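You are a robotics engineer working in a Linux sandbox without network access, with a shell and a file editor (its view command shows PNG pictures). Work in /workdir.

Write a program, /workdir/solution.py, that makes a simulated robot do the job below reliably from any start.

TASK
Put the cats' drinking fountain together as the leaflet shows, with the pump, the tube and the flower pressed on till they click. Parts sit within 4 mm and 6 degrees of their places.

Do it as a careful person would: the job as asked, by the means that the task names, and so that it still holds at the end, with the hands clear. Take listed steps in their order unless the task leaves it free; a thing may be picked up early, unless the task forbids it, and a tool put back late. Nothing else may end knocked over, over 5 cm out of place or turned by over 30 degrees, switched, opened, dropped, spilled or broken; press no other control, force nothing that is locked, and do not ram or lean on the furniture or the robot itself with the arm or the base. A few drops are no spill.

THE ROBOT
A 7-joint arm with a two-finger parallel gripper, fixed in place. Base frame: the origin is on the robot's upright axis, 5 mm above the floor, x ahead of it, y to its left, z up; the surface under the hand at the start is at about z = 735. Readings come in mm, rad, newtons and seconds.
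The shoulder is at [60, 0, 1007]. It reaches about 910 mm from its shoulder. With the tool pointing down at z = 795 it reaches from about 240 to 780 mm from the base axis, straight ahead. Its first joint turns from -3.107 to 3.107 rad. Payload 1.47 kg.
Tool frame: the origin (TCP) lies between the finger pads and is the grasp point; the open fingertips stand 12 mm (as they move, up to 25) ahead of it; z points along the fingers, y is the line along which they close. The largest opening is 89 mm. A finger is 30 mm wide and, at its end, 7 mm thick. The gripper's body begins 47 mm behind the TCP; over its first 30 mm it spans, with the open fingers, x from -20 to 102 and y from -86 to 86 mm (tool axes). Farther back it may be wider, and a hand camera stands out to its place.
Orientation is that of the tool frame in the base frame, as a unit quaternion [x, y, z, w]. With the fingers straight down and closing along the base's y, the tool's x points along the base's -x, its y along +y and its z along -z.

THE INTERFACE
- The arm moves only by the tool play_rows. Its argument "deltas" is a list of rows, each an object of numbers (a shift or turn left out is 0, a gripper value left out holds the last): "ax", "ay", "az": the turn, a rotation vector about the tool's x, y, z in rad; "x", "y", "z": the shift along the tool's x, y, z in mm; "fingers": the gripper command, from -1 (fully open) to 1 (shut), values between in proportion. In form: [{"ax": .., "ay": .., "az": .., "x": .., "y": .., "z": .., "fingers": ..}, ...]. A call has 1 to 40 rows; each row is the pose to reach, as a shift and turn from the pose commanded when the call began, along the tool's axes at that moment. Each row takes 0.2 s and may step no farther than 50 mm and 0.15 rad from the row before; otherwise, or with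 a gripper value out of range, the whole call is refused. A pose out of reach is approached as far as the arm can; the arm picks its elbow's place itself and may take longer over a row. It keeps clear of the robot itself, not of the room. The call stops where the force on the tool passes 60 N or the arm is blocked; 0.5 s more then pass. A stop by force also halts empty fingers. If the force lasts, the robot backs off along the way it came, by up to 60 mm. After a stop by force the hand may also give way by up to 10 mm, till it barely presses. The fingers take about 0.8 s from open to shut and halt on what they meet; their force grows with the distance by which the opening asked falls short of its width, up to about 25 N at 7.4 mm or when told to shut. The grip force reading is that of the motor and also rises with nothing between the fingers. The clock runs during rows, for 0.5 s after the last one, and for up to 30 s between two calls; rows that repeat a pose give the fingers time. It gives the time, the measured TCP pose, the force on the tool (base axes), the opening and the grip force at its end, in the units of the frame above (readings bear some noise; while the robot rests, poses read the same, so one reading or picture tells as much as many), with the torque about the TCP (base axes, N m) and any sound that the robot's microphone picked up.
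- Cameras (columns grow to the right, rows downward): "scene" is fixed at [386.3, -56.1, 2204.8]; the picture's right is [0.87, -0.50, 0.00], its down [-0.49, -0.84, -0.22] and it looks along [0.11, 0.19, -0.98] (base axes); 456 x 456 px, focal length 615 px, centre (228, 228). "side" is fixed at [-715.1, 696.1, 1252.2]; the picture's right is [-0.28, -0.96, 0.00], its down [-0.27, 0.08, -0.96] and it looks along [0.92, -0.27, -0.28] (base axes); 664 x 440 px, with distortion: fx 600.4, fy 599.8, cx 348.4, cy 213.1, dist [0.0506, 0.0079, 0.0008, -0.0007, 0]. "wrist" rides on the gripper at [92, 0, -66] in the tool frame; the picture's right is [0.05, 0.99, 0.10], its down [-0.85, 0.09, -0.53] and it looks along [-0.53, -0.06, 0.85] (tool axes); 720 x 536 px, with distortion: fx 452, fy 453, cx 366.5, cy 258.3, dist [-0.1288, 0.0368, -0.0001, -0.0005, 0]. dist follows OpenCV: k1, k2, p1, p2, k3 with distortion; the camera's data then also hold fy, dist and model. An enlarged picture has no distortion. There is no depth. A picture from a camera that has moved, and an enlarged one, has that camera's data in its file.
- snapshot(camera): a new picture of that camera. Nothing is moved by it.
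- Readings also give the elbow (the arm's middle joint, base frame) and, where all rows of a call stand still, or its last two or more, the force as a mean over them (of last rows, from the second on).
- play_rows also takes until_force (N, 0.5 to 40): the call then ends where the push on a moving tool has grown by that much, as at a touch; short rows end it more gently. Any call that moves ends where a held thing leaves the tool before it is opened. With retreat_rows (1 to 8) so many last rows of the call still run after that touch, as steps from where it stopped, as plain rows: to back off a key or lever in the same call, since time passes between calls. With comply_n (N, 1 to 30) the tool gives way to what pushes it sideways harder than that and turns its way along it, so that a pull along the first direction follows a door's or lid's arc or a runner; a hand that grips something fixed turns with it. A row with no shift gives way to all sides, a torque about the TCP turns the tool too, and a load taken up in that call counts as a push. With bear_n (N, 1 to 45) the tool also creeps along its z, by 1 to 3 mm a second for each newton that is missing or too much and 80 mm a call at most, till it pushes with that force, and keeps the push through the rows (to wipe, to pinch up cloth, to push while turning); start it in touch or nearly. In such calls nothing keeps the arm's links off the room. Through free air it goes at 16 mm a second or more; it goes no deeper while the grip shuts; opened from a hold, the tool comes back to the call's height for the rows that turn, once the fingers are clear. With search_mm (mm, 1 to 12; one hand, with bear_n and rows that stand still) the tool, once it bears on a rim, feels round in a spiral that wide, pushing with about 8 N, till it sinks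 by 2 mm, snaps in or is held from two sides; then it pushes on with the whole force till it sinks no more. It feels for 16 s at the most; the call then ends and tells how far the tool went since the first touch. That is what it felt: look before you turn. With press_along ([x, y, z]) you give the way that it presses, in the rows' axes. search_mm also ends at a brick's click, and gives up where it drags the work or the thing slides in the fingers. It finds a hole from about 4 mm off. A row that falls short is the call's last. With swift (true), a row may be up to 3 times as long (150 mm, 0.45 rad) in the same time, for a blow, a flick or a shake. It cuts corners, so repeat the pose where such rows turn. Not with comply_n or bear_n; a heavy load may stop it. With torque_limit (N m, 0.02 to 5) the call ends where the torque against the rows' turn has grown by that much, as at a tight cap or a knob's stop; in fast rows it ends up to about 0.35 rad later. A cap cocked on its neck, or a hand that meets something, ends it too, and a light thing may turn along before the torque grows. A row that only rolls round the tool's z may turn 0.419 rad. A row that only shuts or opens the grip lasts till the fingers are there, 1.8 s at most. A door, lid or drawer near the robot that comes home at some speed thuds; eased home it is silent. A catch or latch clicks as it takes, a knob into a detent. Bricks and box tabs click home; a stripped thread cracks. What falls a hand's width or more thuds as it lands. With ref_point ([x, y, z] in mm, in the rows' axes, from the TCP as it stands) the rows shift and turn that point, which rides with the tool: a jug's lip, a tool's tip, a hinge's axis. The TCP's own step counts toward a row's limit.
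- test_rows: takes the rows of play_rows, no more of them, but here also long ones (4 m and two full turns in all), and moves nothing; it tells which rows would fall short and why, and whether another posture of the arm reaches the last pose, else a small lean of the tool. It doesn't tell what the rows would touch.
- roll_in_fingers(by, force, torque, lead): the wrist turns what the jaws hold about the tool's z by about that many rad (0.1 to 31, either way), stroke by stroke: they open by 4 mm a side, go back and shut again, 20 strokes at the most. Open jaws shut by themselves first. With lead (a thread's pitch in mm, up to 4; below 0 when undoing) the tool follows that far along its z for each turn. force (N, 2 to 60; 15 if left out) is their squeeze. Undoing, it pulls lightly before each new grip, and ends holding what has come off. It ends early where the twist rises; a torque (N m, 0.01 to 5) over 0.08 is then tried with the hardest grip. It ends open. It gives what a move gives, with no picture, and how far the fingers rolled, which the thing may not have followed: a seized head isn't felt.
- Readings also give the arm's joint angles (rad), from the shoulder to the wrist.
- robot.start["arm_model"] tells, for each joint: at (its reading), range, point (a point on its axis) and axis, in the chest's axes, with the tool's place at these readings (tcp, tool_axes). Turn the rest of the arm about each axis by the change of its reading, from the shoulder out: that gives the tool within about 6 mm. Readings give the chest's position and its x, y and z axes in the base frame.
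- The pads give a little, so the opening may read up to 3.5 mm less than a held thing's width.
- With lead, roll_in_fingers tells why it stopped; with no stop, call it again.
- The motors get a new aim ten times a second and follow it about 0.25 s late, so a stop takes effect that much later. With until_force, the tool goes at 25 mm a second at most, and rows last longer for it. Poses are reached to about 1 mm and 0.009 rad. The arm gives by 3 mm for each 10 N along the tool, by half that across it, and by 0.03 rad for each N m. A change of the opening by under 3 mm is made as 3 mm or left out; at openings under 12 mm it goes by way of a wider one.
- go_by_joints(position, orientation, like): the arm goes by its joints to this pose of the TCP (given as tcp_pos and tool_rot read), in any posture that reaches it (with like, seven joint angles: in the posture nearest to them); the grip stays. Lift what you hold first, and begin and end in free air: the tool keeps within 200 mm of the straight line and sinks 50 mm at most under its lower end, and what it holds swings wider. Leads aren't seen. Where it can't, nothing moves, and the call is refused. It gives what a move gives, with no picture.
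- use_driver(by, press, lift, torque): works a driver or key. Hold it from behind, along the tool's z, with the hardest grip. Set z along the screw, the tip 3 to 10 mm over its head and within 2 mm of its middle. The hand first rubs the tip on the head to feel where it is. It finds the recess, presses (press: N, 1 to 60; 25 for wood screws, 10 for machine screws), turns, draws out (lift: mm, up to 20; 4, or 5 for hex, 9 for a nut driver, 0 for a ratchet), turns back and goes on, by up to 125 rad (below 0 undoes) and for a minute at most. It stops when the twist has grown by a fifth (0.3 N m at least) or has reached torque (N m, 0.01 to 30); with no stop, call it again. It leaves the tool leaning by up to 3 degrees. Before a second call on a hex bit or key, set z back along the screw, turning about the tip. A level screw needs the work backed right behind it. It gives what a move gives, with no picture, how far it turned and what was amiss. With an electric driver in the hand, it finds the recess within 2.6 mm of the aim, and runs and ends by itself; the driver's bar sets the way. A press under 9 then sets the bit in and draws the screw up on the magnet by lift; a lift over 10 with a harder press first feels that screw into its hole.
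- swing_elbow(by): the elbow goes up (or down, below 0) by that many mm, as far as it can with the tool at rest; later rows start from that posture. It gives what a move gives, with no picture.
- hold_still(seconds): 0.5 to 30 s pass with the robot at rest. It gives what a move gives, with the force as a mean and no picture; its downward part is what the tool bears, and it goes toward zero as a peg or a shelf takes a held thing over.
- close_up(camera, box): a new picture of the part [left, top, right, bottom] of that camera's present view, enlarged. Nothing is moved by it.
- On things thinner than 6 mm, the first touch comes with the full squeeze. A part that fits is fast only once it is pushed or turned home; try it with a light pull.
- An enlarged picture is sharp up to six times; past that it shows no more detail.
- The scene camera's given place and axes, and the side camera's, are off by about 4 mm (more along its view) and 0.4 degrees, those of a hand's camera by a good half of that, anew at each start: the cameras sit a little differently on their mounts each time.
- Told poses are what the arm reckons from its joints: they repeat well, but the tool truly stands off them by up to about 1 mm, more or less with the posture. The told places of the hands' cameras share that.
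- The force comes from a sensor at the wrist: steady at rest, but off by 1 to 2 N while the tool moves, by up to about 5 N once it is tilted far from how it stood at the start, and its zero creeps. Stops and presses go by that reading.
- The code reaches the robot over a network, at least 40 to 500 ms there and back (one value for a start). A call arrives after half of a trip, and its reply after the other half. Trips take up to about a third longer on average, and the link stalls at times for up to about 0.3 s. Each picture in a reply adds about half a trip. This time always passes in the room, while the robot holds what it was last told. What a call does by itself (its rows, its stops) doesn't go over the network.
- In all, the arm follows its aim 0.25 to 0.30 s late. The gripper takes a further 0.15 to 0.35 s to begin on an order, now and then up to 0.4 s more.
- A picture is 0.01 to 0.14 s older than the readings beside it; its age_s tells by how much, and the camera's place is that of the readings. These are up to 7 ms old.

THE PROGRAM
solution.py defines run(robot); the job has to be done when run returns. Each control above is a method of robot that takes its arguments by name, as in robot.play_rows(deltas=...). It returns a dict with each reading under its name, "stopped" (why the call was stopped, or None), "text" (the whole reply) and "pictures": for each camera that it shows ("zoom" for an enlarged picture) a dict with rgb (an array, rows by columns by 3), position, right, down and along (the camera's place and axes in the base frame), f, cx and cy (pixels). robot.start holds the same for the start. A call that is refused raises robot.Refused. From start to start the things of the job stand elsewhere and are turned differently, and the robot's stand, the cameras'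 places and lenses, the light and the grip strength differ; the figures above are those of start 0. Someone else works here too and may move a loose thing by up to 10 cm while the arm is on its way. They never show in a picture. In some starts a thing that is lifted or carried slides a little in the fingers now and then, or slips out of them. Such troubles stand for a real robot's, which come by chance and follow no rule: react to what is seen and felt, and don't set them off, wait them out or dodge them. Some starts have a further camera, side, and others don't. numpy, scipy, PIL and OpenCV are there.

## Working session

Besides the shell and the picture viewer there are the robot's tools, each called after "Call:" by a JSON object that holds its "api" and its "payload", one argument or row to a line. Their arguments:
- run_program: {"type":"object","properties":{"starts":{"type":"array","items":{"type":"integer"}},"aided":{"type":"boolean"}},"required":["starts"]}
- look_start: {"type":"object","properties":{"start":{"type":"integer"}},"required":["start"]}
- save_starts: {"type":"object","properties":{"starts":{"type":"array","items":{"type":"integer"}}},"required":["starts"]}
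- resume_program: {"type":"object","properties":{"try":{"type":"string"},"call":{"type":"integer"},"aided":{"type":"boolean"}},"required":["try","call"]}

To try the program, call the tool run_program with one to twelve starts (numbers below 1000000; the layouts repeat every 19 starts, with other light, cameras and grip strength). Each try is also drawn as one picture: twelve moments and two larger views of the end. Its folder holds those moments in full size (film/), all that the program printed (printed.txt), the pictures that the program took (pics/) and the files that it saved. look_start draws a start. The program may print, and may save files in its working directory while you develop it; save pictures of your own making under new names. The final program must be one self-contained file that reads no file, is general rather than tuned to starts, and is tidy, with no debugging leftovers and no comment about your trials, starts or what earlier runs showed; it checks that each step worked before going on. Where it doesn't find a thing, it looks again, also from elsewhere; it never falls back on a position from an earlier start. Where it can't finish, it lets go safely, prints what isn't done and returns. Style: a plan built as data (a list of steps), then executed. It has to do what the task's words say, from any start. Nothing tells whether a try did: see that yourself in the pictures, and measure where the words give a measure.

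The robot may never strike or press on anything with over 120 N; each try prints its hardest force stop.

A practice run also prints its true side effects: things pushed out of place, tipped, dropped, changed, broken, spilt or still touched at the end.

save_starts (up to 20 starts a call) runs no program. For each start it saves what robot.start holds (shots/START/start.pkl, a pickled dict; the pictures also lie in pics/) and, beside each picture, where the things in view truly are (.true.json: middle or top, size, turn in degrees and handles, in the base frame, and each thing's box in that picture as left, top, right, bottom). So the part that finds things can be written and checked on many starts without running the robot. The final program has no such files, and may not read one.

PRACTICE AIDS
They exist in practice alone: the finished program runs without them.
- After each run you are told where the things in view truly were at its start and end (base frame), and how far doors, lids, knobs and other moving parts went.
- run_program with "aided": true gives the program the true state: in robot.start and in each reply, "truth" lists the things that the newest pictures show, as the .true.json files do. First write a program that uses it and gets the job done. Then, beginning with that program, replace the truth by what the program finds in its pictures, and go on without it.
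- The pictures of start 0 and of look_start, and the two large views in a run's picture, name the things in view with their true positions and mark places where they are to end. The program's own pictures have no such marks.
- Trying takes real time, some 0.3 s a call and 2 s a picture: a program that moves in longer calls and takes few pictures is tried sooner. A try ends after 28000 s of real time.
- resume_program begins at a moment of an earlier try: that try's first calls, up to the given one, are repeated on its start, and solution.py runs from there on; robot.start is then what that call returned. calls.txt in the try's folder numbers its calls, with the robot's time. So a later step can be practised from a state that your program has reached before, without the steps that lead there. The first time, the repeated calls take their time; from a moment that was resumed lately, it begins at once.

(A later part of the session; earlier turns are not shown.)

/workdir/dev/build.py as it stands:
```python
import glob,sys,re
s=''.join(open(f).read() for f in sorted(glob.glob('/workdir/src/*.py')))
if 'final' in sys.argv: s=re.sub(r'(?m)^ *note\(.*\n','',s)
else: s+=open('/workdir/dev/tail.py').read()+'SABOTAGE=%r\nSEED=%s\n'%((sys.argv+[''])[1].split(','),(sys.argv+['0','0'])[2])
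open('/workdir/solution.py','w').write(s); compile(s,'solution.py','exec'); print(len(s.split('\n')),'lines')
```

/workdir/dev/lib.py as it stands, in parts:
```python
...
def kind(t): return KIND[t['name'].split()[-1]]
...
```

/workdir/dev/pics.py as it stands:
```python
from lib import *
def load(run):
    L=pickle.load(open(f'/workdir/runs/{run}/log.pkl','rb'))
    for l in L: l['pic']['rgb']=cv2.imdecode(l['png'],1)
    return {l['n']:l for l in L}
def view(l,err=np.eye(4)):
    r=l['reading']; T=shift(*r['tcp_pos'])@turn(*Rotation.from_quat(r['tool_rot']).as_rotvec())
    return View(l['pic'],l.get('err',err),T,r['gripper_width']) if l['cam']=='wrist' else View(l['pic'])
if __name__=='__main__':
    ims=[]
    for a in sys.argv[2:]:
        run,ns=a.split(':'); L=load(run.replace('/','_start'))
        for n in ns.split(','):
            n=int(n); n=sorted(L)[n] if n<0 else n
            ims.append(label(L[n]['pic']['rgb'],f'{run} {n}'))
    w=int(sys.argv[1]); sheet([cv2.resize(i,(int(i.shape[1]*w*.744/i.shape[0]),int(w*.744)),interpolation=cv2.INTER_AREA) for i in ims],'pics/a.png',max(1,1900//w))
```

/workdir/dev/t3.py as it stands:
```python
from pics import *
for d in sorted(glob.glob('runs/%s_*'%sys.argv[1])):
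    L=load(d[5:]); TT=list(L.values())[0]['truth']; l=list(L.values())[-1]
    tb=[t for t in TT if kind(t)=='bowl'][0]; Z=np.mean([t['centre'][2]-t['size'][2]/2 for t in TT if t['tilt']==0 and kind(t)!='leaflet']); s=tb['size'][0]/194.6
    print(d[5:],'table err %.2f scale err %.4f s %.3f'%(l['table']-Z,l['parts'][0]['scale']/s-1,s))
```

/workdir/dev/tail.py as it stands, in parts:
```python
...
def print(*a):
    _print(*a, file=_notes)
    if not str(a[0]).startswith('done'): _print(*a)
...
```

```bash
cd /workdir && grep -v "ELBOW\|spot\|press \[\| pic \|confirm\|done\|in hand\|post" runs/020_start15/notes.txt | cut -c1-130; python3 dev/t3.py 020; python3 dev/build.py pump,sponge,tube,basket,filter,dish,flower
```

```text
trouble: the fingertips did not touch where they should
    calibrated 747.4 1.0287 [-1.1 -1.4  1.2] [0.85 0.92 0.82 0.92]
    locate pump 0.87 [319.8 362.6 747.4] 0.0
    grip pump 1.3 [ 0.   0.  37.9] lean 0.0 0.0
    calibrated 747.4 1.0301 [-1.2 -1.   0.8] [0.93 0.87]
    gripped pump 44.8 45.26 26.4 108.3 [319.6 362.1 785.4]
    guide bowl 0.83 [0.07 0.21 0.  ] [ 0.  0. -0.]
    lowered pump [0. 0. 0.] [ 0.  -0.1  2.2] [ 0.2 -0.2  0.2] 0
    inspect pump 0.89 [0.8 0.2 1.8] 0.0
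    top 1.78
    #72 t158.4 HEARD snap
    inspect pump 0.87 [-1.3  0.2 -0.6] 0.02
    locate sponge 0.98 [143.4 503.7 747.4] 0.0
    grip sponge 0.6 [-0.  -0.  27.2] lean 0.0 0.0
    calibrated 747.4 1.0278 [-1.2 -1.1  1.4] [0.96 0.99]
#90 t187.9 STOP stopped in row 1: the held thing left the tool; the commanded pose is now the measured one [143.3, 504.5, 774.0] 5
    gripped sponge 47.2 59.74 1.6 192.7 [143.2 504.6 773.9]
    guide pump 0.87 [ 1.  -0.4  0. ] [0. 0. 0.]
    lowered sponge [0. 0. 0.] [-0.   1.  33.3] [0.  0.  0.4] 1
    lowered sponge [1.3 0.  0. ] [2.2 0.1 1. ] [ 0.  -1.2  7.9] 1
    inspect sponge 0.38 [-1.4 -4.6 -0.2] 0.06
trouble: the sponge does not sit right
    fountain bowl 0.94 [-0.89  0.14  0.  ]
    inspect sponge 0.42 [-0.4 -1.1 -0.7] 0.05
    locate sponge 0.39 [333.7 520.2 747.4] 0.0
    hunt sponge 0.85 [321.2 506.  787.8] 140.8 at [334.9 514.9 747.4]
    inspect sponge 0.38 [-3.4 -1.2  5.1] 0.05
    grip sponge 3.82 [ 1.9  5.2 34.4] lean 0.3 0.38
    gripped sponge 59.2 59.61 26.2 292.1 [313.4 500.2 808.7]
    guide pump 0.82 [ 0.28 -0.1   0.  ] [0. 0. 0.]
    lowered sponge [0. 0. 0.] [0.94 0.48 0.97] [ 0.6 -0.3  0.5] 1
    inspect sponge 0.93 [-0.68 -0.09  0.2 ] 0.01
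    locate tube 0.87 [319.  694.6 760.4] 1.62
    rearrange tube 408 False False
    rearrange tube 408 True True
    gripped tube 18.4 18.5 26.5 350.3 [250.  659.1 780.8]
    locate tube 0.84 [432.9 335.6 747.4] 0.0
    grip tube 0.51 [-0.   0.  86.8] lean 0.0 0.0
    gripped tube 18.4 18.5 26.5 385.4 [433.  335.2 833.8]
    guide pump 0.78 [-0.26 -0.25  0.  ] [ 0.  0. -0.]
    lowered tube [0. 0. 0.] [0.2 0.4 2.9] [0.  0.3 0. ] 1
    inspect tube 0.88 [-0.2  0.3  1.1] 0.01
    top 2.22
    #226 t423.2 HEARD snap
    inspect tube 0.9 [0.44 0.23 0.55] 0.0
    locate basket 0.9 [609.  283.6 747.4] 0.0
    grip basket 0.99 [ 0.   0.  42.3] lean 0.0 0.0
    gripped basket 30.8 30.83 26.9 456.8 [609.  282.9 789.4]
    lowered basket [0. 0. 0.] [0.08 0.28 0.  ] [-0.5 -0.3  0.1] 2
    inspect basket 0.74 [ 0.07  0.78 -0.22] 0.0
    locate filter 0.83 [-35.6 758.7 747.4] 0.0
    rearrange filter 24 False True
    gripped filter 12.4 12.33 27.1 514.4 [  5.1 729.7 789.4]
    locate filter 0.94 [428.3 355.5 747.4] 0.0
    grip filter 1.0 [-0.  48.4 42.4] lean 0.0 0.0
    gripped filter 28.8 28.78 26.8 558.4 [476.4 355.  789.6]
    guide basket 0.82 [-0.58 -0.15  0.  ] [0. 0. 0.]
    lowered filter [0. 0. 0.] [ 0.67  0.89 -0.65] [-0.9 -0.7  3.9] 2
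    inspect filter 1.0 [ 0.7  1.1 -0.7] 0.01
    locate filter 0.97 [510.4 190.6 747.4] 0.0
    grip filter 1.05 [ 0.  48.4 42.4] lean 0.0 0.0
    gripped filter 28.8 28.78 26.8 613.0 [493.7 144.9 789.9]
#330 t618.0 STOP stopped in row 4: the held thing left the tool; the commanded pose is now the measured one [479.7, 196.3, 832.7] 
trouble: the part slipped out of the fingers
    fountain bowl 0.88 [0.18 0.34 0.  ]
    locate filter 0.45 [511.8 204.3 747.4] 0.0
    hunt filter 0.87 [493.2 165.3 760.7] 0.77 at [482.3 200.6 747.4]
    grip filter 1.05 [ 0.  48.4 42.4] lean 0.01 0.0
    gripped filter 28.8 28.78 27.0 668.0 [489.8 159.2 789.9]
    guide basket 0.83 [-0.29  0.63  0.  ] [0. 0. 0.]
    lowered filter [0. 0. 0.] [ 0.33 -0.38 -0.54] [-0.8 -1.   0.3] 2
    inspect filter 1.0 [-0.3  0.3 -1. ] 0.01
    locate dish 0.95 [233.5 817.1 747.4] 0.0
    grip dish 3.35 [-2.5 -9.4 42.5] lean 0.55 0.55
    gripped dish 32.8 31.86 26.9 724.3 [231.9 808.1 789.5]
    lowered dish [0. 0. 0.] [0.27 0.36 0.33] [-0.9 -0.3  0.3] 2
    inspect dish 0.86 [-0.13  0.98 -0.35] 0.01
    locate flower 0.91 [112.7 604.5 747.4] 0.0
    grip flower 0.28 [-0.   0.  34.6] lean 0.0 0.0
    gripped flower 52.8 53.45 26.9 776.5 [112.7 603.1 782.6]
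    guide tube 0.87 [ 0.04 -0.17  0.  ] [ 0.  0. -0.]
    lowered flower [0. 0. 0.] [-0.4  0.   3.2] [-1.  -0.1  1.1] 2
    inspect flower 0.79 [-0.8  0.2  1.5] 0.0
    top 2.5
    #449 t820.6 HEARD snap
    inspect flower 0.8 [0.1  0.47 0.98] 0.01
END seated 9 heard snap snap snap peak 42 N cpu 88
020_start15 table err -0.97 scale err 0.0001 s 1.028
1654 lines
```

```bash
cd /workdir && grep -A12 -m1 "gripped sponge" runs/020_start15/notes.txt | cut -c1-130; python3 - <<'E'
import sys; sys.path.insert(0,'dev')
from pics import *
L=load('020_start15')
for n in L:
    if 85<n<120: r=L[n]['reading']; print(n,r['tcp_pos'],r['gripper_width'],r['finger_force'],[(t['centre'],t['tilt'],t['size']) for t in L[n]['truth'] if kind(t)=='sponge'])
E
```

```text
    gripped sponge 47.2 59.74 1.6 192.7 [143.2 504.6 773.9]
    #97 t195.7 pic wrist
    in hand 0.89 0.3 [ 1.8 -0.1  0.7] [ 0.    0.01 -0.02]
    #100 t199.4 pic wrist
    in hand 0.97 0.43 [-0.6  0.   5.4] [-0.01  0.   -0.01]
    guide pump 0.87 [ 1.  -0.4  0. ] [0. 0. 0.]
    #103 t202.0 pic wrist
    in hand 0.96 0.32 [0.6 0.2 2.4] [-0.01  0.    0.01]
    lowered sponge [0. 0. 0.] [-0.   1.  33.3] [0.  0.  0.4] 1
    lowered sponge [1.3 0.  0. ] [2.2 0.1 1. ] [ 0.  -1.2  7.9] 1
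    #113 t224.8 pic wrist
    #115 t230.0 pic wrist
    inspect sponge 0.38 [-1.4 -4.6 -0.2] 0.06
87 [144.1, 504.3, 804.5] 69.6 0.0 [([144.0, 503.0, 761.0], 0, [60.0, 60.0, 25.0])]
97 [143.4, 504.0, 826.5] 47.2 1.8 [([144.0, 503.0, 810.0], 0, [60.0, 60.0, 25.0])]
100 [331.9, 486.5, 888.7] 47.6 2.2 [([332.0, 486.0, 867.0], 0, [60.0, 60.0, 25.0])]
103 [334.1, 513.5, 876.3] 47.2 1.8 [([334.0, 513.0, 852.0], 0, [60.0, 60.0, 25.0])]
113 [360.0, 519.7, 888.2] 88.8 0.1 [([322.0, 505.0, 788.0], 39, [60.0, 60.0, 25.0])]
115 [306.8, 518.4, 887.3] 88.4 0.1 [([322.0, 505.0, 788.0], 39, [60.0, 60.0, 25.0])]
119 [332.5, 557.3, 1042.2] 88.4 0.2 [([322.0, 505.0, 788.0], 39, [60.0, 60.0, 25.0])]
```

Call:
{"api": "run_program", "payload": {
  "starts": [11,12,13,14,16,17],
  "aided": true
}}

```text
start 11: the program ran to its end; ended at 2723 s after 1097 calls; force stops 0; side effects: wf filter2 on the floor; picture: runs/021_start11/film.png
truly, at the start (base frame, mm): fountain bowl middle [279.0, 584.0, 772.0], turned -4.0 degrees; sponge sleeve middle [116.0, 457.0, 744.0], turned -173.0 degrees; filter basket middle [553.0, 644.0, 746.0], turned 6.0 degrees; charcoal filter middle [-23.0, 451.0, 745.0], turned 171.0 degrees; charcoal filter middle [564.0, 413.0, 745.0], turned -1.0 degrees; drinking dish middle [-143.0, 652.0, 748.0], turned 90.0 degrees; fountain pump middle [107.0, 621.0, 754.0], turned 39.0 degrees; riser tube middle [146.0, 701.0, 743.0], turned -108.0 degrees; flower spout middle [415.0, 395.0, 745.0], turned -176.0 degrees
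truly, at the end (base frame, mm): fountain bowl middle [279.0, 584.0, 772.0], turned -4.0 degrees; sponge sleeve middle [280.0, 584.0, 759.0], turned 155.0 degrees; filter basket middle [280.0, 584.0, 794.0], turned 70.0 degrees; charcoal filter middle [322.0, 568.0, 797.0], turned -111.0 degrees; charcoal filter middle [235.0, 243.0, 5.0], turned -28.0 degrees; drinking dish middle [-143.0, 652.0, 748.0], turned 90.0 degrees; fountain pump middle [279.0, 584.0, 763.0], turned 112.0 degrees; riser tube middle [279.0, 584.0, 816.0], turned 12.0 degrees; flower spout middle [415.0, 395.0, 745.0], turned -176.0 degrees
trouble: the pump no longer lies where it did
SABOTAGE pump [-56. -32.   0.]
trouble: sabotage
trouble: the hand met something on its way to the pump
trouble: the hand met something on its way to the pump
trouble: the hand met something on its way to the pump
trouble: the hand met something on its way to the pump
SABOTAGE sponge [36. -6.  0.]
trouble: sabotage
#364 t952.1 STOP stopped in row 1: the held thing left the tool; the commanded pose is now the measured one [319.1, 577.7, 796.2] 59.5
SABOTAGE tube [-10.  25.   0.]
trouble: sabotage
SABOTAGE basket [ 48. -17.   0.]
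trouble: sabotage
SABOTAGE filter [-72.   2.   0.]
trouble: sabotage
trouble: the hand met something on its way to the filter
trouble: the filter no longer lies where it did
trouble: the filter was not found
trouble: the filter was not found
trouble: the filter no longer lies where it did
trouble: the filter no longer lies where it did
trouble: the filter was not found
trouble: the filter no longer lies where it did
trouble: the filter no longer lies where it did
not done: lay the second filter in the basket; lower the dish over the tube; set the flower on the tube; press the flower till it clicks; take the hand away
END seated 6 heard snap snap thud, thud, thud peak 23 N cpu 594

start 12: the program ran to its end; ended at 1573 s after 764 calls; force stops 0; side effects: wf dish was dropped, not set down; picture: runs/021_start12/film.png
truly, at the start (base frame, mm): fountain bowl middle [607.0, 156.0, 769.0], turned -53.0 degrees; sponge sleeve middle [448.0, 142.0, 742.0], turned 59.0 degrees; filter basket middle [345.0, 494.0, 744.0], turned 28.0 degrees; charcoal filter middle [297.0, 292.0, 743.0], turned 119.0 degrees; charcoal filter middle [705.0, -142.0, 743.0], turned -58.0 degrees; drinking dish middle [818.0, 19.0, 746.0], turned 16.0 degrees; fountain pump middle [384.0, 183.0, 752.0], turned -119.0 degrees; riser tube middle [427.0, 266.0, 741.0], turned 109.0 degrees; flower spout middle [542.0, -3.0, 744.0], turned -61.0 degrees
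truly, at the end (base frame, mm): fountain bowl middle [607.0, 156.0, 769.0], turned -53.0 degrees; sponge sleeve middle [608.0, 156.0, 756.0], turned 56.0 degrees; filter basket middle [607.0, 156.0, 791.0], turned 1.0 degrees; charcoal filter middle [607.0, 113.0, 794.0], turned -179.0 degrees; charcoal filter middle [607.0, 199.0, 794.0], turned 1.0 degrees; drinking dish middle [434.0, 216.0, 781.0], turned -32.0 degrees; fountain pump middle [607.0, 156.0, 760.0], turned -46.0 degrees; riser tube middle [607.0, 156.0, 811.0], turned -48.0 degrees; flower spout middle [542.0, -3.0, 744.0], turned -61.0 degrees
SABOTAGE pump [-10.  -9.   0.]
trouble: sabotage
SABOTAGE sponge [-33. -39.   0.]
trouble: sabotage
SABOTAGE tube [-32.   9.   0.]
trouble: sabotage
SABOTAGE basket [ 17. -17.   0.]
trouble: sabotage
SABOTAGE filter [-17.  -1.   0.]
trouble: sabotage
SABOTAGE filter [ 66. -23.   0.]
trouble: sabotage
SABOTAGE dish [-83.  15.   0.]
trouble: sabotage
trouble: the hand met something on its way to the dish
trouble: the hand met something on its way to the dish
trouble: the hand met something on its way to the dish
trouble: the hand met something on its way to the dish
trouble: the hand met something on its way to the dish
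trouble: the hand met something on its way to the dish
trouble: the hand met something on its way to the dish
not done: lower the dish over the tube; set the flower on the tube; press the flower till it clicks; take the hand away
END seated 7 heard snap snap peak 24 N cpu 333

start 13: the program ran to its end; ended at 494 s after 269 calls; force stops 0; side effects: none; picture: runs/021_start13/film.png
truly, at the start (base frame, mm): fountain bowl middle [577.0, 232.0, 773.0], turned -20.0 degrees; sponge sleeve middle [441.0, 165.0, 746.0], turned -68.0 degrees; filter basket middle [439.0, 621.0, 748.0], turned 1.0 degrees; charcoal filter middle [310.0, 365.0, 747.0], turned -49.0 degrees; charcoal filter middle [755.0, -64.0, 747.0], turned -57.0 degrees; drinking dish middle [870.0, 44.0, 750.0], turned 39.0 degrees; fountain pump middle [618.0, 38.0, 756.0], turned -52.0 degrees; riser tube middle [753.0, 203.0, 745.0], turned 69.0 degrees; flower spout middle [497.0, 462.0, 747.0], turned 104.0 degrees
truly, at the end (base frame, mm): fountain bowl middle [577.0, 232.0, 773.0], turned -20.0 degrees; sponge sleeve middle [565.0, 227.0, 773.0], turned 29.0 degrees; filter basket middle [439.0, 621.0, 748.0], turned 1.0 degrees; charcoal filter middle [310.0, 365.0, 747.0], turned -49.0 degrees; charcoal filter middle [755.0, -64.0, 747.0], turned -57.0 degrees; drinking dish middle [870.0, 44.0, 750.0], turned 39.0 degrees; fountain pump middle [577.0, 232.0, 764.0], turned 17.0 degrees; riser tube middle [532.0, 181.0, 785.0], turned 97.0 degrees; flower spout middle [497.0, 462.0, 747.0], turned 104.0 degrees
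SABOTAGE pump [14. 23.  0.]
trouble: sabotage
SABOTAGE sponge [ -6. -11.   0.]
trouble: sabotage
SABOTAGE tube [-37. -25.   0.]
trouble: sabotage
trouble: the fingertips did not touch where they should
trouble: the fingertips did not touch where they should
trouble: the fingertips did not touch where they should
trouble: the fingertips did not touch where they should
trouble: the fingertips did not touch where they should
trouble: the fingertips did not touch where they should
trouble: the fingertips did not touch where they should
trouble: the fingertips did not touch where they should
not done: press the tube till it clicks; lower the basket over the tube; lay the first filter in the basket; lay the second filter in the basket; lower the dish over the tube; set the flower on the tube; press the flower till it clicks; take the hand away
END seated 4 heard snap peak 11 N cpu 56

start 14: the program ran to its end; ended at 1285 s after 515 calls; force stops 0; side effects: wf riser was dropped, not set down; picture: runs/021_start14/film.png
truly, at the start (base frame, mm): fountain bowl middle [462.0, 491.0, 785.0], turned 43.0 degrees; sponge sleeve middle [354.0, 339.0, 758.0], turned -116.0 degrees; filter basket middle [672.0, 285.0, 760.0], turned -64.0 degrees; charcoal filter middle [80.0, 666.0, 759.0], turned 138.0 degrees; charcoal filter middle [545.0, 179.0, 759.0], turned -23.0 degrees; drinking dish middle [352.0, 690.0, 762.0], turned 106.0 degrees; fountain pump middle [198.0, 469.0, 768.0], turned -126.0 degrees; riser tube middle [246.0, 390.0, 756.0], turned 104.0 degrees; flower spout middle [300.0, 435.0, 759.0], turned 64.0 degrees
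truly, at the end (base frame, mm): fountain bowl middle [461.0, 490.0, 785.0], turned 44.0 degrees; sponge sleeve middle [511.0, 457.0, 785.0], turned -134.0 degrees; filter basket middle [672.0, 285.0, 760.0], turned -64.0 degrees; charcoal filter middle [80.0, 666.0, 759.0], turned 138.0 degrees; charcoal filter middle [545.0, 179.0, 759.0], turned -23.0 degrees; drinking dish middle [352.0, 690.0, 762.0], turned 106.0 degrees; fountain pump middle [461.0, 490.0, 776.0], turned -152.0 degrees; riser tube middle [442.0, 539.0, 765.0], turned 123.0 degrees; flower spout middle [300.0, 435.0, 759.0], turned 64.0 degrees
SABOTAGE pump [-8. -5.  0.]
trouble: sabotage
trouble: the pump does not lie so that it can be put in
SABOTAGE sponge [18. -7.  0.]
trouble: sabotage
SABOTAGE tube [40. 58.  0.]
trouble: sabotage
trouble: the tube does not lie so that it can be put in
trouble: the fingertips did not touch where they should
trouble: the fingertips did not touch where they should
trouble: the fingertips did not touch where they should
trouble: the fingertips did not touch where they should
trouble: the fingertips did not touch where they should
trouble: the fingertips did not touch where they should
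trouble: the fingertips did not touch where they should
trouble: the fingertips did not touch where they should
not done: press the tube till it clicks; lower the basket over the tube; lay the first filter in the basket; lay the second filter in the basket; lower the dish over the tube; set the flower on the tube; press the flower till it clicks; take the hand away
END seated 4 heard snap peak 5 N cpu 335

start 16: the program ran to its end; ended at 379 s after 278 calls; force stops 0; side effects: none; picture: runs/021_start16/film.png
truly, at the start (base frame, mm): fountain bowl middle [413.0, 504.0, 772.0], turned -57.0 degrees; sponge sleeve middle [358.0, 288.0, 746.0], turned 38.0 degrees; filter basket middle [631.0, 325.0, 748.0], turned 58.0 degrees; charcoal filter middle [90.0, 627.0, 747.0], turned -15.0 degrees; charcoal filter middle [531.0, 174.0, 747.0], turned -92.0 degrees; drinking dish middle [159.0, 809.0, 750.0], turned 42.0 degrees; fountain pump middle [294.0, 606.0, 755.0], turned -38.0 degrees; riser tube middle [325.0, 645.0, 775.0], turned 25.0 degrees; flower spout middle [260.0, 386.0, 747.0], turned -35.0 degrees
truly, at the end (base frame, mm): fountain bowl middle [414.0, 504.0, 772.0], turned -57.0 degrees; sponge sleeve middle [358.0, 288.0, 746.0], turned 38.0 degrees; filter basket middle [631.0, 325.0, 748.0], turned 58.0 degrees; charcoal filter middle [90.0, 627.0, 747.0], turned -15.0 degrees; charcoal filter middle [531.0, 174.0, 747.0], turned -92.0 degrees; drinking dish middle [159.0, 809.0, 750.0], turned 42.0 degrees; fountain pump middle [411.0, 506.0, 760.0], turned -172.0 degrees; riser tube middle [325.0, 645.0, 775.0], turned 25.0 degrees; flower spout middle [260.0, 386.0, 747.0], turned -35.0 degrees
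SABOTAGE pump [-58.  18.   0.]
trouble: sabotage
#75 t137.2 STOP stopped in row 2: the arm was blocked; the commanded pose is now the measured one [416.7, 517.5, 813.2] 0.0
trouble: the pump did not click
trouble: the pump did not click
#130 t202.0 STOP stopped in row 2: the arm was blocked; the commanded pose is now the measured one [416.5, 517.3, 813.3] 0.0
trouble: the pump did not click
trouble: the pump did not click
#186 t267.3 STOP stopped in row 2: the arm was blocked; the commanded pose is now the measured one [416.3, 517.2, 813.3] 0.0
trouble: the pump did not click
trouble: the pump did not click
#241 t331.3 STOP stopped in row 2: the arm was blocked; the commanded pose is now the measured one [417.0, 518.0, 813.3] 0.0
trouble: the pump did not click
trouble: the pump did not click
not done: press the pump till it clicks; slip the sponge over the pump; set the tube on the pump; press the tube till it clicks; lower the basket over the tube; lay the first filter in the basket; lay the second filter in the basket; lower the dish over the tube; set the flower on the tube; press the flower till it clicks; take the hand away
END seated 2 heard peak 54 N cpu 21

start 17: the program ran to its end; ended at 1703 s after 819 calls; force stops 0; side effects: none; picture: runs/021_start17/film.png
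truly, at the start (base frame, mm): fountain bowl middle [407.0, 457.0, 779.0], turned -74.0 degrees; sponge sleeve middle [474.0, 245.0, 753.0], turned 30.0 degrees; filter basket middle [714.0, 298.0, 755.0], turned 135.0 degrees; charcoal filter middle [104.0, 588.0, 754.0], turned 95.0 degrees; charcoal filter middle [537.0, 101.0, 754.0], turned -64.0 degrees; drinking dish middle [216.0, 740.0, 757.0], turned 11.0 degrees; fountain pump middle [293.0, 589.0, 763.0], turned -70.0 degrees; riser tube middle [340.0, 655.0, 752.0], turned 0.0 degrees; flower spout middle [249.0, 328.0, 755.0], turned -83.0 degrees
truly, at the end (base frame, mm): fountain bowl middle [407.0, 457.0, 779.0], turned -74.0 degrees; sponge sleeve middle [407.0, 458.0, 766.0], turned 34.0 degrees; filter basket middle [407.0, 458.0, 798.0], turned -127.0 degrees; charcoal filter middle [374.0, 482.0, 801.0], turned 54.0 degrees; charcoal filter middle [438.0, 434.0, 801.0], turned -127.0 degrees; drinking dish middle [407.0, 458.0, 825.0], turned 8.0 degrees; fountain pump middle [407.0, 457.0, 770.0], turned 126.0 degrees; riser tube middle [407.0, 457.0, 818.0], turned 171.0 degrees; flower spout middle [407.0, 457.0, 859.0], turned -67.0 degrees
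SABOTAGE pump [-40. -41.   0.]
trouble: sabotage
SABOTAGE sponge [-20. -47.   0.]
trouble: sabotage
trouble: the sponge does not lie so that it can be put in
SABOTAGE tube [-11. -20.   0.]
trouble: sabotage
SABOTAGE basket [-14.   6.   0.]
trouble: sabotage
trouble: the filter no longer lies where it did
SABOTAGE filter [ 0. -0.  0.]
trouble: sabotage
SABOTAGE filter [-5. 15.  0.]
trouble: sabotage
SABOTAGE dish [14.  6.  0.]
trouble: sabotage
#695 t1486.4 STOP stopped in row 6: the held thing left the tool; the commanded pose is now the measured one [572.6, 527.8, 805.1] 17.2
trouble: the part slipped out of the fingers
SABOTAGE flower [ 21. -10.   0.]
trouble: sabotage
END seated 9 heard snap snap thud snap peak 22 N cpu 346
```

```bash
cd /workdir && ls && wc -l src/* && cat src/10_geometry.py src/20_shapes.py src/25_robot.py
```

```text
dev
pics
runs
shots
solution.py
src
start0
  107 src/10_geometry.py
  189 src/20_shapes.py
   79 src/25_robot.py
  235 src/30_vision.py
   86 src/40_survey.py
   66 src/45_hunt.py
  111 src/50_arm.py
  214 src/60_cell.py
  263 src/70_handling.py
  247 src/80_job.py
 1597 total
"""Puts the cats' drinking fountain together, part by part, in the leaflet's order.

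The scene camera finds the parts by colour and outline. The hand camera, calibrated on the
bowl, fits a model to each part's edges: on the table, in the fingers and in its seat. Grips are
chosen for reach and clearance. Seating is checked by touch, by sight and by the click.
Lengths are in mm, angles in rad, poses are 4 x 4 matrices in the base frame.
"""
from contextlib import suppress
from dataclasses import dataclass, field, replace
from functools import cached_property, lru_cache
from itertools import product
from operator import itemgetter
from typing import Callable

import cv2
import numpy as np
from scipy.spatial import ConvexHull
from scipy.spatial.transform import Rotation

# ---------------------------------------------------------------------------- geometry

UP = np.array([0.0, 0.0, 1.0])
FLAT = np.array([1.0, 1.0, 0.0])
first = itemgetter(0)


def unit(v):
    return v / np.maximum(np.linalg.norm(v, axis=-1, keepdims=True), 1e-9)


def dot(a, b):
    return (a * b).sum(-1)


def wrap(angle):
    return (angle + np.pi) % (2 * np.pi) - np.pi


def heading(angle):
    """The level unit vector(s) of the given direction(s)."""
    return np.stack([np.cos(angle), np.sin(angle), np.zeros_like(angle, dtype=float)], axis=-1)


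def direction(v):
    return np.arctan2(v[1], v[0])


def around(count):
    return np.arange(count) * 2 * np.pi / count


def ramp(value, zero, one):
    return np.clip((value - zero) / (one - zero), 0, 1)


def shift(x, y, z):
    pose = np.eye(4)
    pose[:3, 3] = x, y, z
    return pose


def turn(x, y, z):
    """The pose of a rotation vector."""
    pose = np.eye(4)
    pose[:3, :3] = cv2.Rodrigues(np.array([x, y, z], float))[0]
    return pose


def inverse(pose):
    return np.linalg.inv(pose)


def apply(pose, points):
    return np.asarray(points) @ pose[:3, :3].T + pose[:3, 3]


def rotation_vector(pose):
    return Rotation.from_matrix(pose[:3, :3]).as_rotvec()


def swing(a, b):
    """The rotation vector that takes one unit vector to another the shortest way."""
    axis = np.cross(a, b)
    return unit(axis) * np.arctan2(np.linalg.norm(axis), a @ b)


def raised(pose, height):
    return shift(0, 0, height) @ pose


def turned_about(pose, point, rotation):
    return shift(*point) @ turn(*rotation) @ shift(*-np.asarray(point)) @ pose


def tilt_of(pose):
    return np.arccos(np.clip(pose[2, 2], -1, 1))


def level_gap(a, b):
    return np.linalg.norm(a[:2, 3] - b[:2, 3])


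def difference(a, b):
    """Distance and angle between two poses."""
    return np.linalg.norm(a[:3, 3] - b[:3, 3]), np.linalg.norm(rotation_vector(inverse(a) @ b))


# ---------------------------------------------------------------------------- the parts' shapes
# Each part is described at its nominal size, standing on its origin with z up.


def beyond(*excess):
    """Signed distance to a solid, from how far a point exceeds each of its bounds."""
    excess = np.stack(np.broadcast_arrays(*excess))
    return np.sqrt((np.maximum(excess, 0) ** 2).sum(0)) + np.minimum(excess.max(0), 0)


def outside(value, low, high):
    return np.maximum(low - value, value - high)


def ring(inner, outer, low, high, y_from=None):
    """Distance function of an upright ring or disc, optionally cut off at y_from."""
    def distance(p):
        radial = outside(np.hypot(p[..., 0], p[..., 1]), inner or -outer, outer)
        if y_from is not None:
            radial = np.maximum(radial, y_from - p[..., 1])
        return beyond(radial, outside(p[..., 2], low, high))
    return distance


def box(xs, ys, zs):
    """Distance function of a box."""
    return lambda p: beyond(*(outside(p[..., k], *span) for k, span in enumerate((xs, ys, zs))))


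def curve(points, rounding=0.0):
    """Edge samples along a polyline: rows of place, tangent and the edge's rounding radius."""
    points = np.asarray(points, float)
    middles, tangents = (points[1:] + points[:-1]) / 2, unit(np.diff(points, axis=0))
    return np.c_[middles, tangents, np.full(len(middles), rounding)]


def circle(radius, height, rounding=0.0, span=(0, 2 * np.pi)):
    count = int((20 + 1.5 * radius) * (span[1] - span[0]) / (2 * np.pi))
    angles = span[0] + (np.arange(count) + 0.5) * (span[1] - span[0]) / count
    return np.c_[radius * heading(angles) + height * UP, heading(angles + np.pi / 2),
                 np.full(count, rounding)]


def line(a, b, spacing=3.0):
    return curve(np.linspace(a, b, 2 + int(np.linalg.norm(np.subtract(a, b)) / spacing)))


def petals(height):
    angles = np.linspace(0, 2 * np.pi, 97)
    aside = wrap(8 * angles) / 8
    radius = 16.8 * np.cos(aside) + np.sqrt(10.1 ** 2 - (16.8 * np.sin(aside)) ** 2)
    return curve(radius[:, None] * heading(angles) + height * UP)


def half_moon(height):
    outer, notch, cut = 82.5, 16.5, 2.9
    edges = [circle(r, height, span=(np.arcsin(cut / r), np.pi - np.arcsin(cut / r)))
             for r in (outer, notch)]
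    return np.vstack(edges + [line((k * notch, cut, height), (k * outer, cut, height)) for k in (-1, 1)])


TAB_Y = 47.1
TAB_TOP = np.vstack([line((-11, TAB_Y + k * 5.8, 25.7), (11, TAB_Y + k * 5.8, 25.7), 1) for k in (-1, 1)]
                    + [line((k * 14, TAB_Y - 4, 25.7), (k * 14, TAB_Y + 4, 25.7), 1) for k in (-1, 1)])


@dataclass
class Shape:
    colour: str
    radius: float
    height: float
    solids: list                # distance functions
    edges: list                 # edges that show in a picture
    walls: list                 # (radius, low, high) of cylinders, whose outlines show too
    period: float = 0.0         # the turn after which it looks the same; 0 if it is round
    rests: tuple = ((0.0, 0.0),)  # (tilt, height of the origin) in which it can lie

    def distance(self, points):
        return np.min([solid(points) for solid in self.solids], axis=0)

    @cached_property
    def core(self):
        """Points spread through its material."""
        points = np.random.default_rng(0).uniform([-1, -1, 0], 1, (8000, 3)) * [self.radius, self.radius, self.height]
        return points[self.distance(points) < -0.5][:150]

    @property
    def is_plate(self):
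        return self.radius > 2 * self.height


SHAPES = {
    "bowl": Shape(
        "blue", 97.3, 78,
        [ring(0, 89, 0, 8), ring(79, 89, 0, 46), ring(89.5, 97, 40, 77.5), ring(22.8, 26, 0, 13.5)],
        [circle(94.9, 76.6, 2.0), circle(90.8, 77.8, -1.0), circle(23.7, 14.1)],
        []),
    "pump": Shape(
        "black", 22, 44,
        [ring(0, 22, 0, 27), ring(0, 19, 0, 30), ring(0, 6, 0, 42.5)],
        [circle(21.9, 27.2), circle(6, 42.8), circle(6, 30.5), circle(22, 1.4)],
        [(22, 2, 27), (6, 30, 42.5)],
        rests=((0, 0), (np.pi / 2, 22))),
    "sponge": Shape(
        "blue", 29, 24,
        [ring(22.8, 28.8, 0, 23.3)],
        [circle(28.8, 23.6), circle(22.75, 23.2), circle(29, 1.1), circle(22.9, 1.1)],
        [(29, 1, 23)],
        rests=((0, 0), (np.pi / 2, 29))),
    "tube": Shape(
        "grey", 12.5, 85,
        [ring(6.3, 12.3, 0, 4.2), ring(6.3, 9, 0, 84)],
        [circle(12.3, 0), circle(12.4, 4.2), circle(6.8, 0.3), circle(8.9, 84.1), circle(6.2, 85)],
        [(9, 8, 83), (12.4, 0, 4)],
        rests=((np.pi / 2 + 0.045, 12.6), (0, 0))),
    "basket": Shape(
        "light", 87.4, 28,
        [ring(9.7, 87, 0, 4), ring(84, 87, 0, 15.5), ring(9.7, 15, 0, 28),
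         box((14, 85), (-1.5, 1.5), (0, 14)), box((-85, -14), (-1.5, 1.5), (0, 14))],
        [circle(87.15, 15.8), circle(84, 16.3), circle(9.6, 28.5), circle(14.75, 28.2)]
        + [line((k * 20, y, 14.2), (k * 80, y, 14.2)) for k in (-1, 1) for y in (-1.5, 1.5)],
        [(15, 12, 27)], period=np.pi),
    "filter": Shape(
        "dark", 82.7, 26,
        [ring(16.6, 82.5, 0, 10.6, y_from=2.9), box((-14, 14), (TAB_Y - 5.8, TAB_Y + 5.8), (0, 25.6))],
        [half_moon(10.6), half_moon(0.8)[::2], TAB_TOP],
        [], period=2 * np.pi),
    "dish": Shape(
        "grey", 97.3, 32,
        [ring(9.7, 97, 0, 10), ring(93, 97, 0, 15), ring(9.7, 15.5, 0, 32)],
        [circle(96.85, 14.9), circle(93, 15.4), circle(87, 11.8), circle(9.6, 32.8), circle(15.5, 32)],
        [(15.5, 16, 30)]),
    "flower": Shape(
        "yellow", 26, 27,
        [ring(0, 14, 0, 20), ring(0, 24, 19, 24.5), ring(3.8, 8.5, 19, 28)],
        [petals(25), circle(3.7, 29.2), circle(9.1, 26.1), circle(14, 0.5)],
        [(14, 1, 18)], period=np.pi / 4,
        rests=((0, 0), (np.pi, 27), (1.0, 11.8))),
}
SHAPES["filter's tab"] = replace(SHAPES["filter"], edges=[TAB_TOP])


@dataclass(eq=False)
class Part:
    kind: str
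    pose: np.ndarray = None     # where it was last seen; None while that is unknown
    scale: float = 1.0
    seated: bool = False
    tints: np.ndarray = None    # samples of its colour
    misses: list = field(default_factory=list)  # places where it was looked for in vain

    @property
    def shape(self):
        return SHAPES[self.kind]

    @property
    def middle(self):
        """Its middle, in its own frame."""
        return self.scale * np.array([0, 42 if self.kind == "filter" else 0, self.shape.height / 2])

    @property
    def place(self):
        return apply(self.pose, self.middle)

    @property
    def hull(self):
        """Points round its foot and its top that enclose it, in its own frame."""
        angles = np.linspace(0, np.pi, 13) if self.kind == "filter" else around(24)
        return self.scale * np.vstack([self.shape.radius * heading(angles) + height * UP
                                       for height in (0, self.shape.height)])

    @property
    def core(self):
        return apply(self.pose, self.scale * self.shape.core)

    @property
    def top(self):
        return apply(self.pose, self.hull)[:, 2].max()

    @property
    def extent(self):
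        """How far it reaches from its middle, seen from above."""
        return np.linalg.norm((apply(self.pose, self.hull) - self.place) * FLAT, axis=1).max()

    def distance(self, points, pose=None):
        local = apply(inverse(self.pose if pose is None else pose), points)
        return self.scale * self.shape.distance(local / self.scale)


# ---------------------------------------------------------------------------- the robot's shape

SHOULDER = np.array([60.0, 0.0, 1007.0])
UPPER_ARM, FOREARM, FOREARM_KINK, WRIST_OFFSET, HAND_LENGTH = 297.7, 351.2, 0.2225, 76.0, 247.0
JOINT_RADIUS, WIDE_OPEN = 60.0, 89.0


def azimuth(place):
    return direction(place - SHOULDER)


def stretch(place):
    return np.linalg.norm((place - SHOULDER) * FLAT, axis=-1)


def pointing_down(yaw, lean=0.0):
    """The tool's orientation with the camera toward yaw and the fingers leaning that way."""
    return turn(0, 0, yaw) @ turn(0, -lean, 0) @ turn(np.pi, 0, 0)


def fingertip(opening):
    """How far the fingertips stand ahead of the TCP; they swing on 55 mm links."""
    return np.sqrt(55.0 ** 2 - ((opening - 18) / 2) ** 2) - 30


def finger_boxes(opening):
    """Pads, fingers and knuckles as (x, y, z) spans in the tool frame."""
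    half, tip = opening / 2, fingertip(opening)
    pieces = ((15, 0, 7.5, 0, 17), (15, 0, 14, 17, 40), (18, 3, 24, 40, 52), (18, 3, 34, 52, 70),
              (18, 20, 48, 70, 110))
    return [((-x, x), sorted((side * (half + near), side * (half + far))), (tip - back, tip - front))
            for x, near, far, front, back in pieces for side in (-1, 1)]


def skin(spans, spacing):
    """Points over the faces of a box."""
    axes = [np.linspace(low, high, 2 + int((high - low) / spacing)) for low, high in spans]
    points = np.stack(np.meshgrid(*axes), axis=-1).reshape(-1, 3)
    return points[np.any((points == points.min(0)) | (points == points.max(0)), axis=1)]


@lru_cache(maxsize=None)
def hand_skin(opening):
    palm, body, bracket = ((-21, 21), (-30, 30), (-77, -46)), ((-44, 44), (-55, 55), (-150, -77)), \
        ((40, 112), (-22, 22), (-150, -90))
    return np.vstack([skin(spans, 5.5) for spans in finger_boxes(opening)]
                     + [skin(spans, 9) for spans in (palm, body, bracket)])


CAMERA_SKIN = skin(((-48, 48), (-15, 15), (-29, 3)), 8)


def posture(tools):
    """For tool poses: the strain on the arm (infinite if out of reach), the wrist and the forearm's axis."""
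    fingers, camera_side = tools[..., :3, 2], tools[..., :3, 0]
    heel = tools[..., :3, 3] - HAND_LENGTH * fingers - SHOULDER
    forearm = unit(heel * FLAT)
    for _ in range(5):
        offset = unit(forearm - dot(forearm, fingers)[..., None] * fingers)
        wrist = heel - WRIST_OFFSET * offset
        span, outward = np.linalg.norm(wrist, axis=-1), unit(wrist * FLAT)
        corner = np.arccos(np.clip((span ** 2 + FOREARM ** 2 - UPPER_ARM ** 2) / (2 * span * FOREARM), -1, 1))
        pitch = (np.arcsin(wrist[..., 2] / span) - corner - FOREARM_KINK)[..., None]
        forearm, under = outward * np.cos(pitch) + UP * np.sin(pitch), outward * np.sin(pitch) - UP * np.cos(pitch)
    bend = np.arccos(np.clip(dot(forearm, fingers), -1, 1))
    twist = np.abs(np.arctan2(dot(np.cross(forearm, under), fingers), dot(under, fingers)))
    roll = np.arccos(np.clip(dot(offset, camera_side), -1, 1))
    strain = (ramp(span, 600, 643) ** 2 + ramp(span, 340, 250) ** 2 + ramp(bend, 0.6, 0.25) ** 2
              + 0.2 * twist ** 2 + 0.06 * roll ** 2)
    reached = (250 < span) & (span < 643) & (bend > 0.25) & (twist < 1.6) & (roll < 2.6)
    return np.where(reached, strain, np.inf), wrist + SHOULDER, forearm


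def wrist_joints(tool):
    """The middles of balls that enclose the wrist and the end of the forearm."""
    _, wrist, forearm = posture(tool)
    return np.vstack([apply(tool, np.outer([-175, -215, -HAND_LENGTH], UP)), wrist, wrist - 80 * forearm])
```

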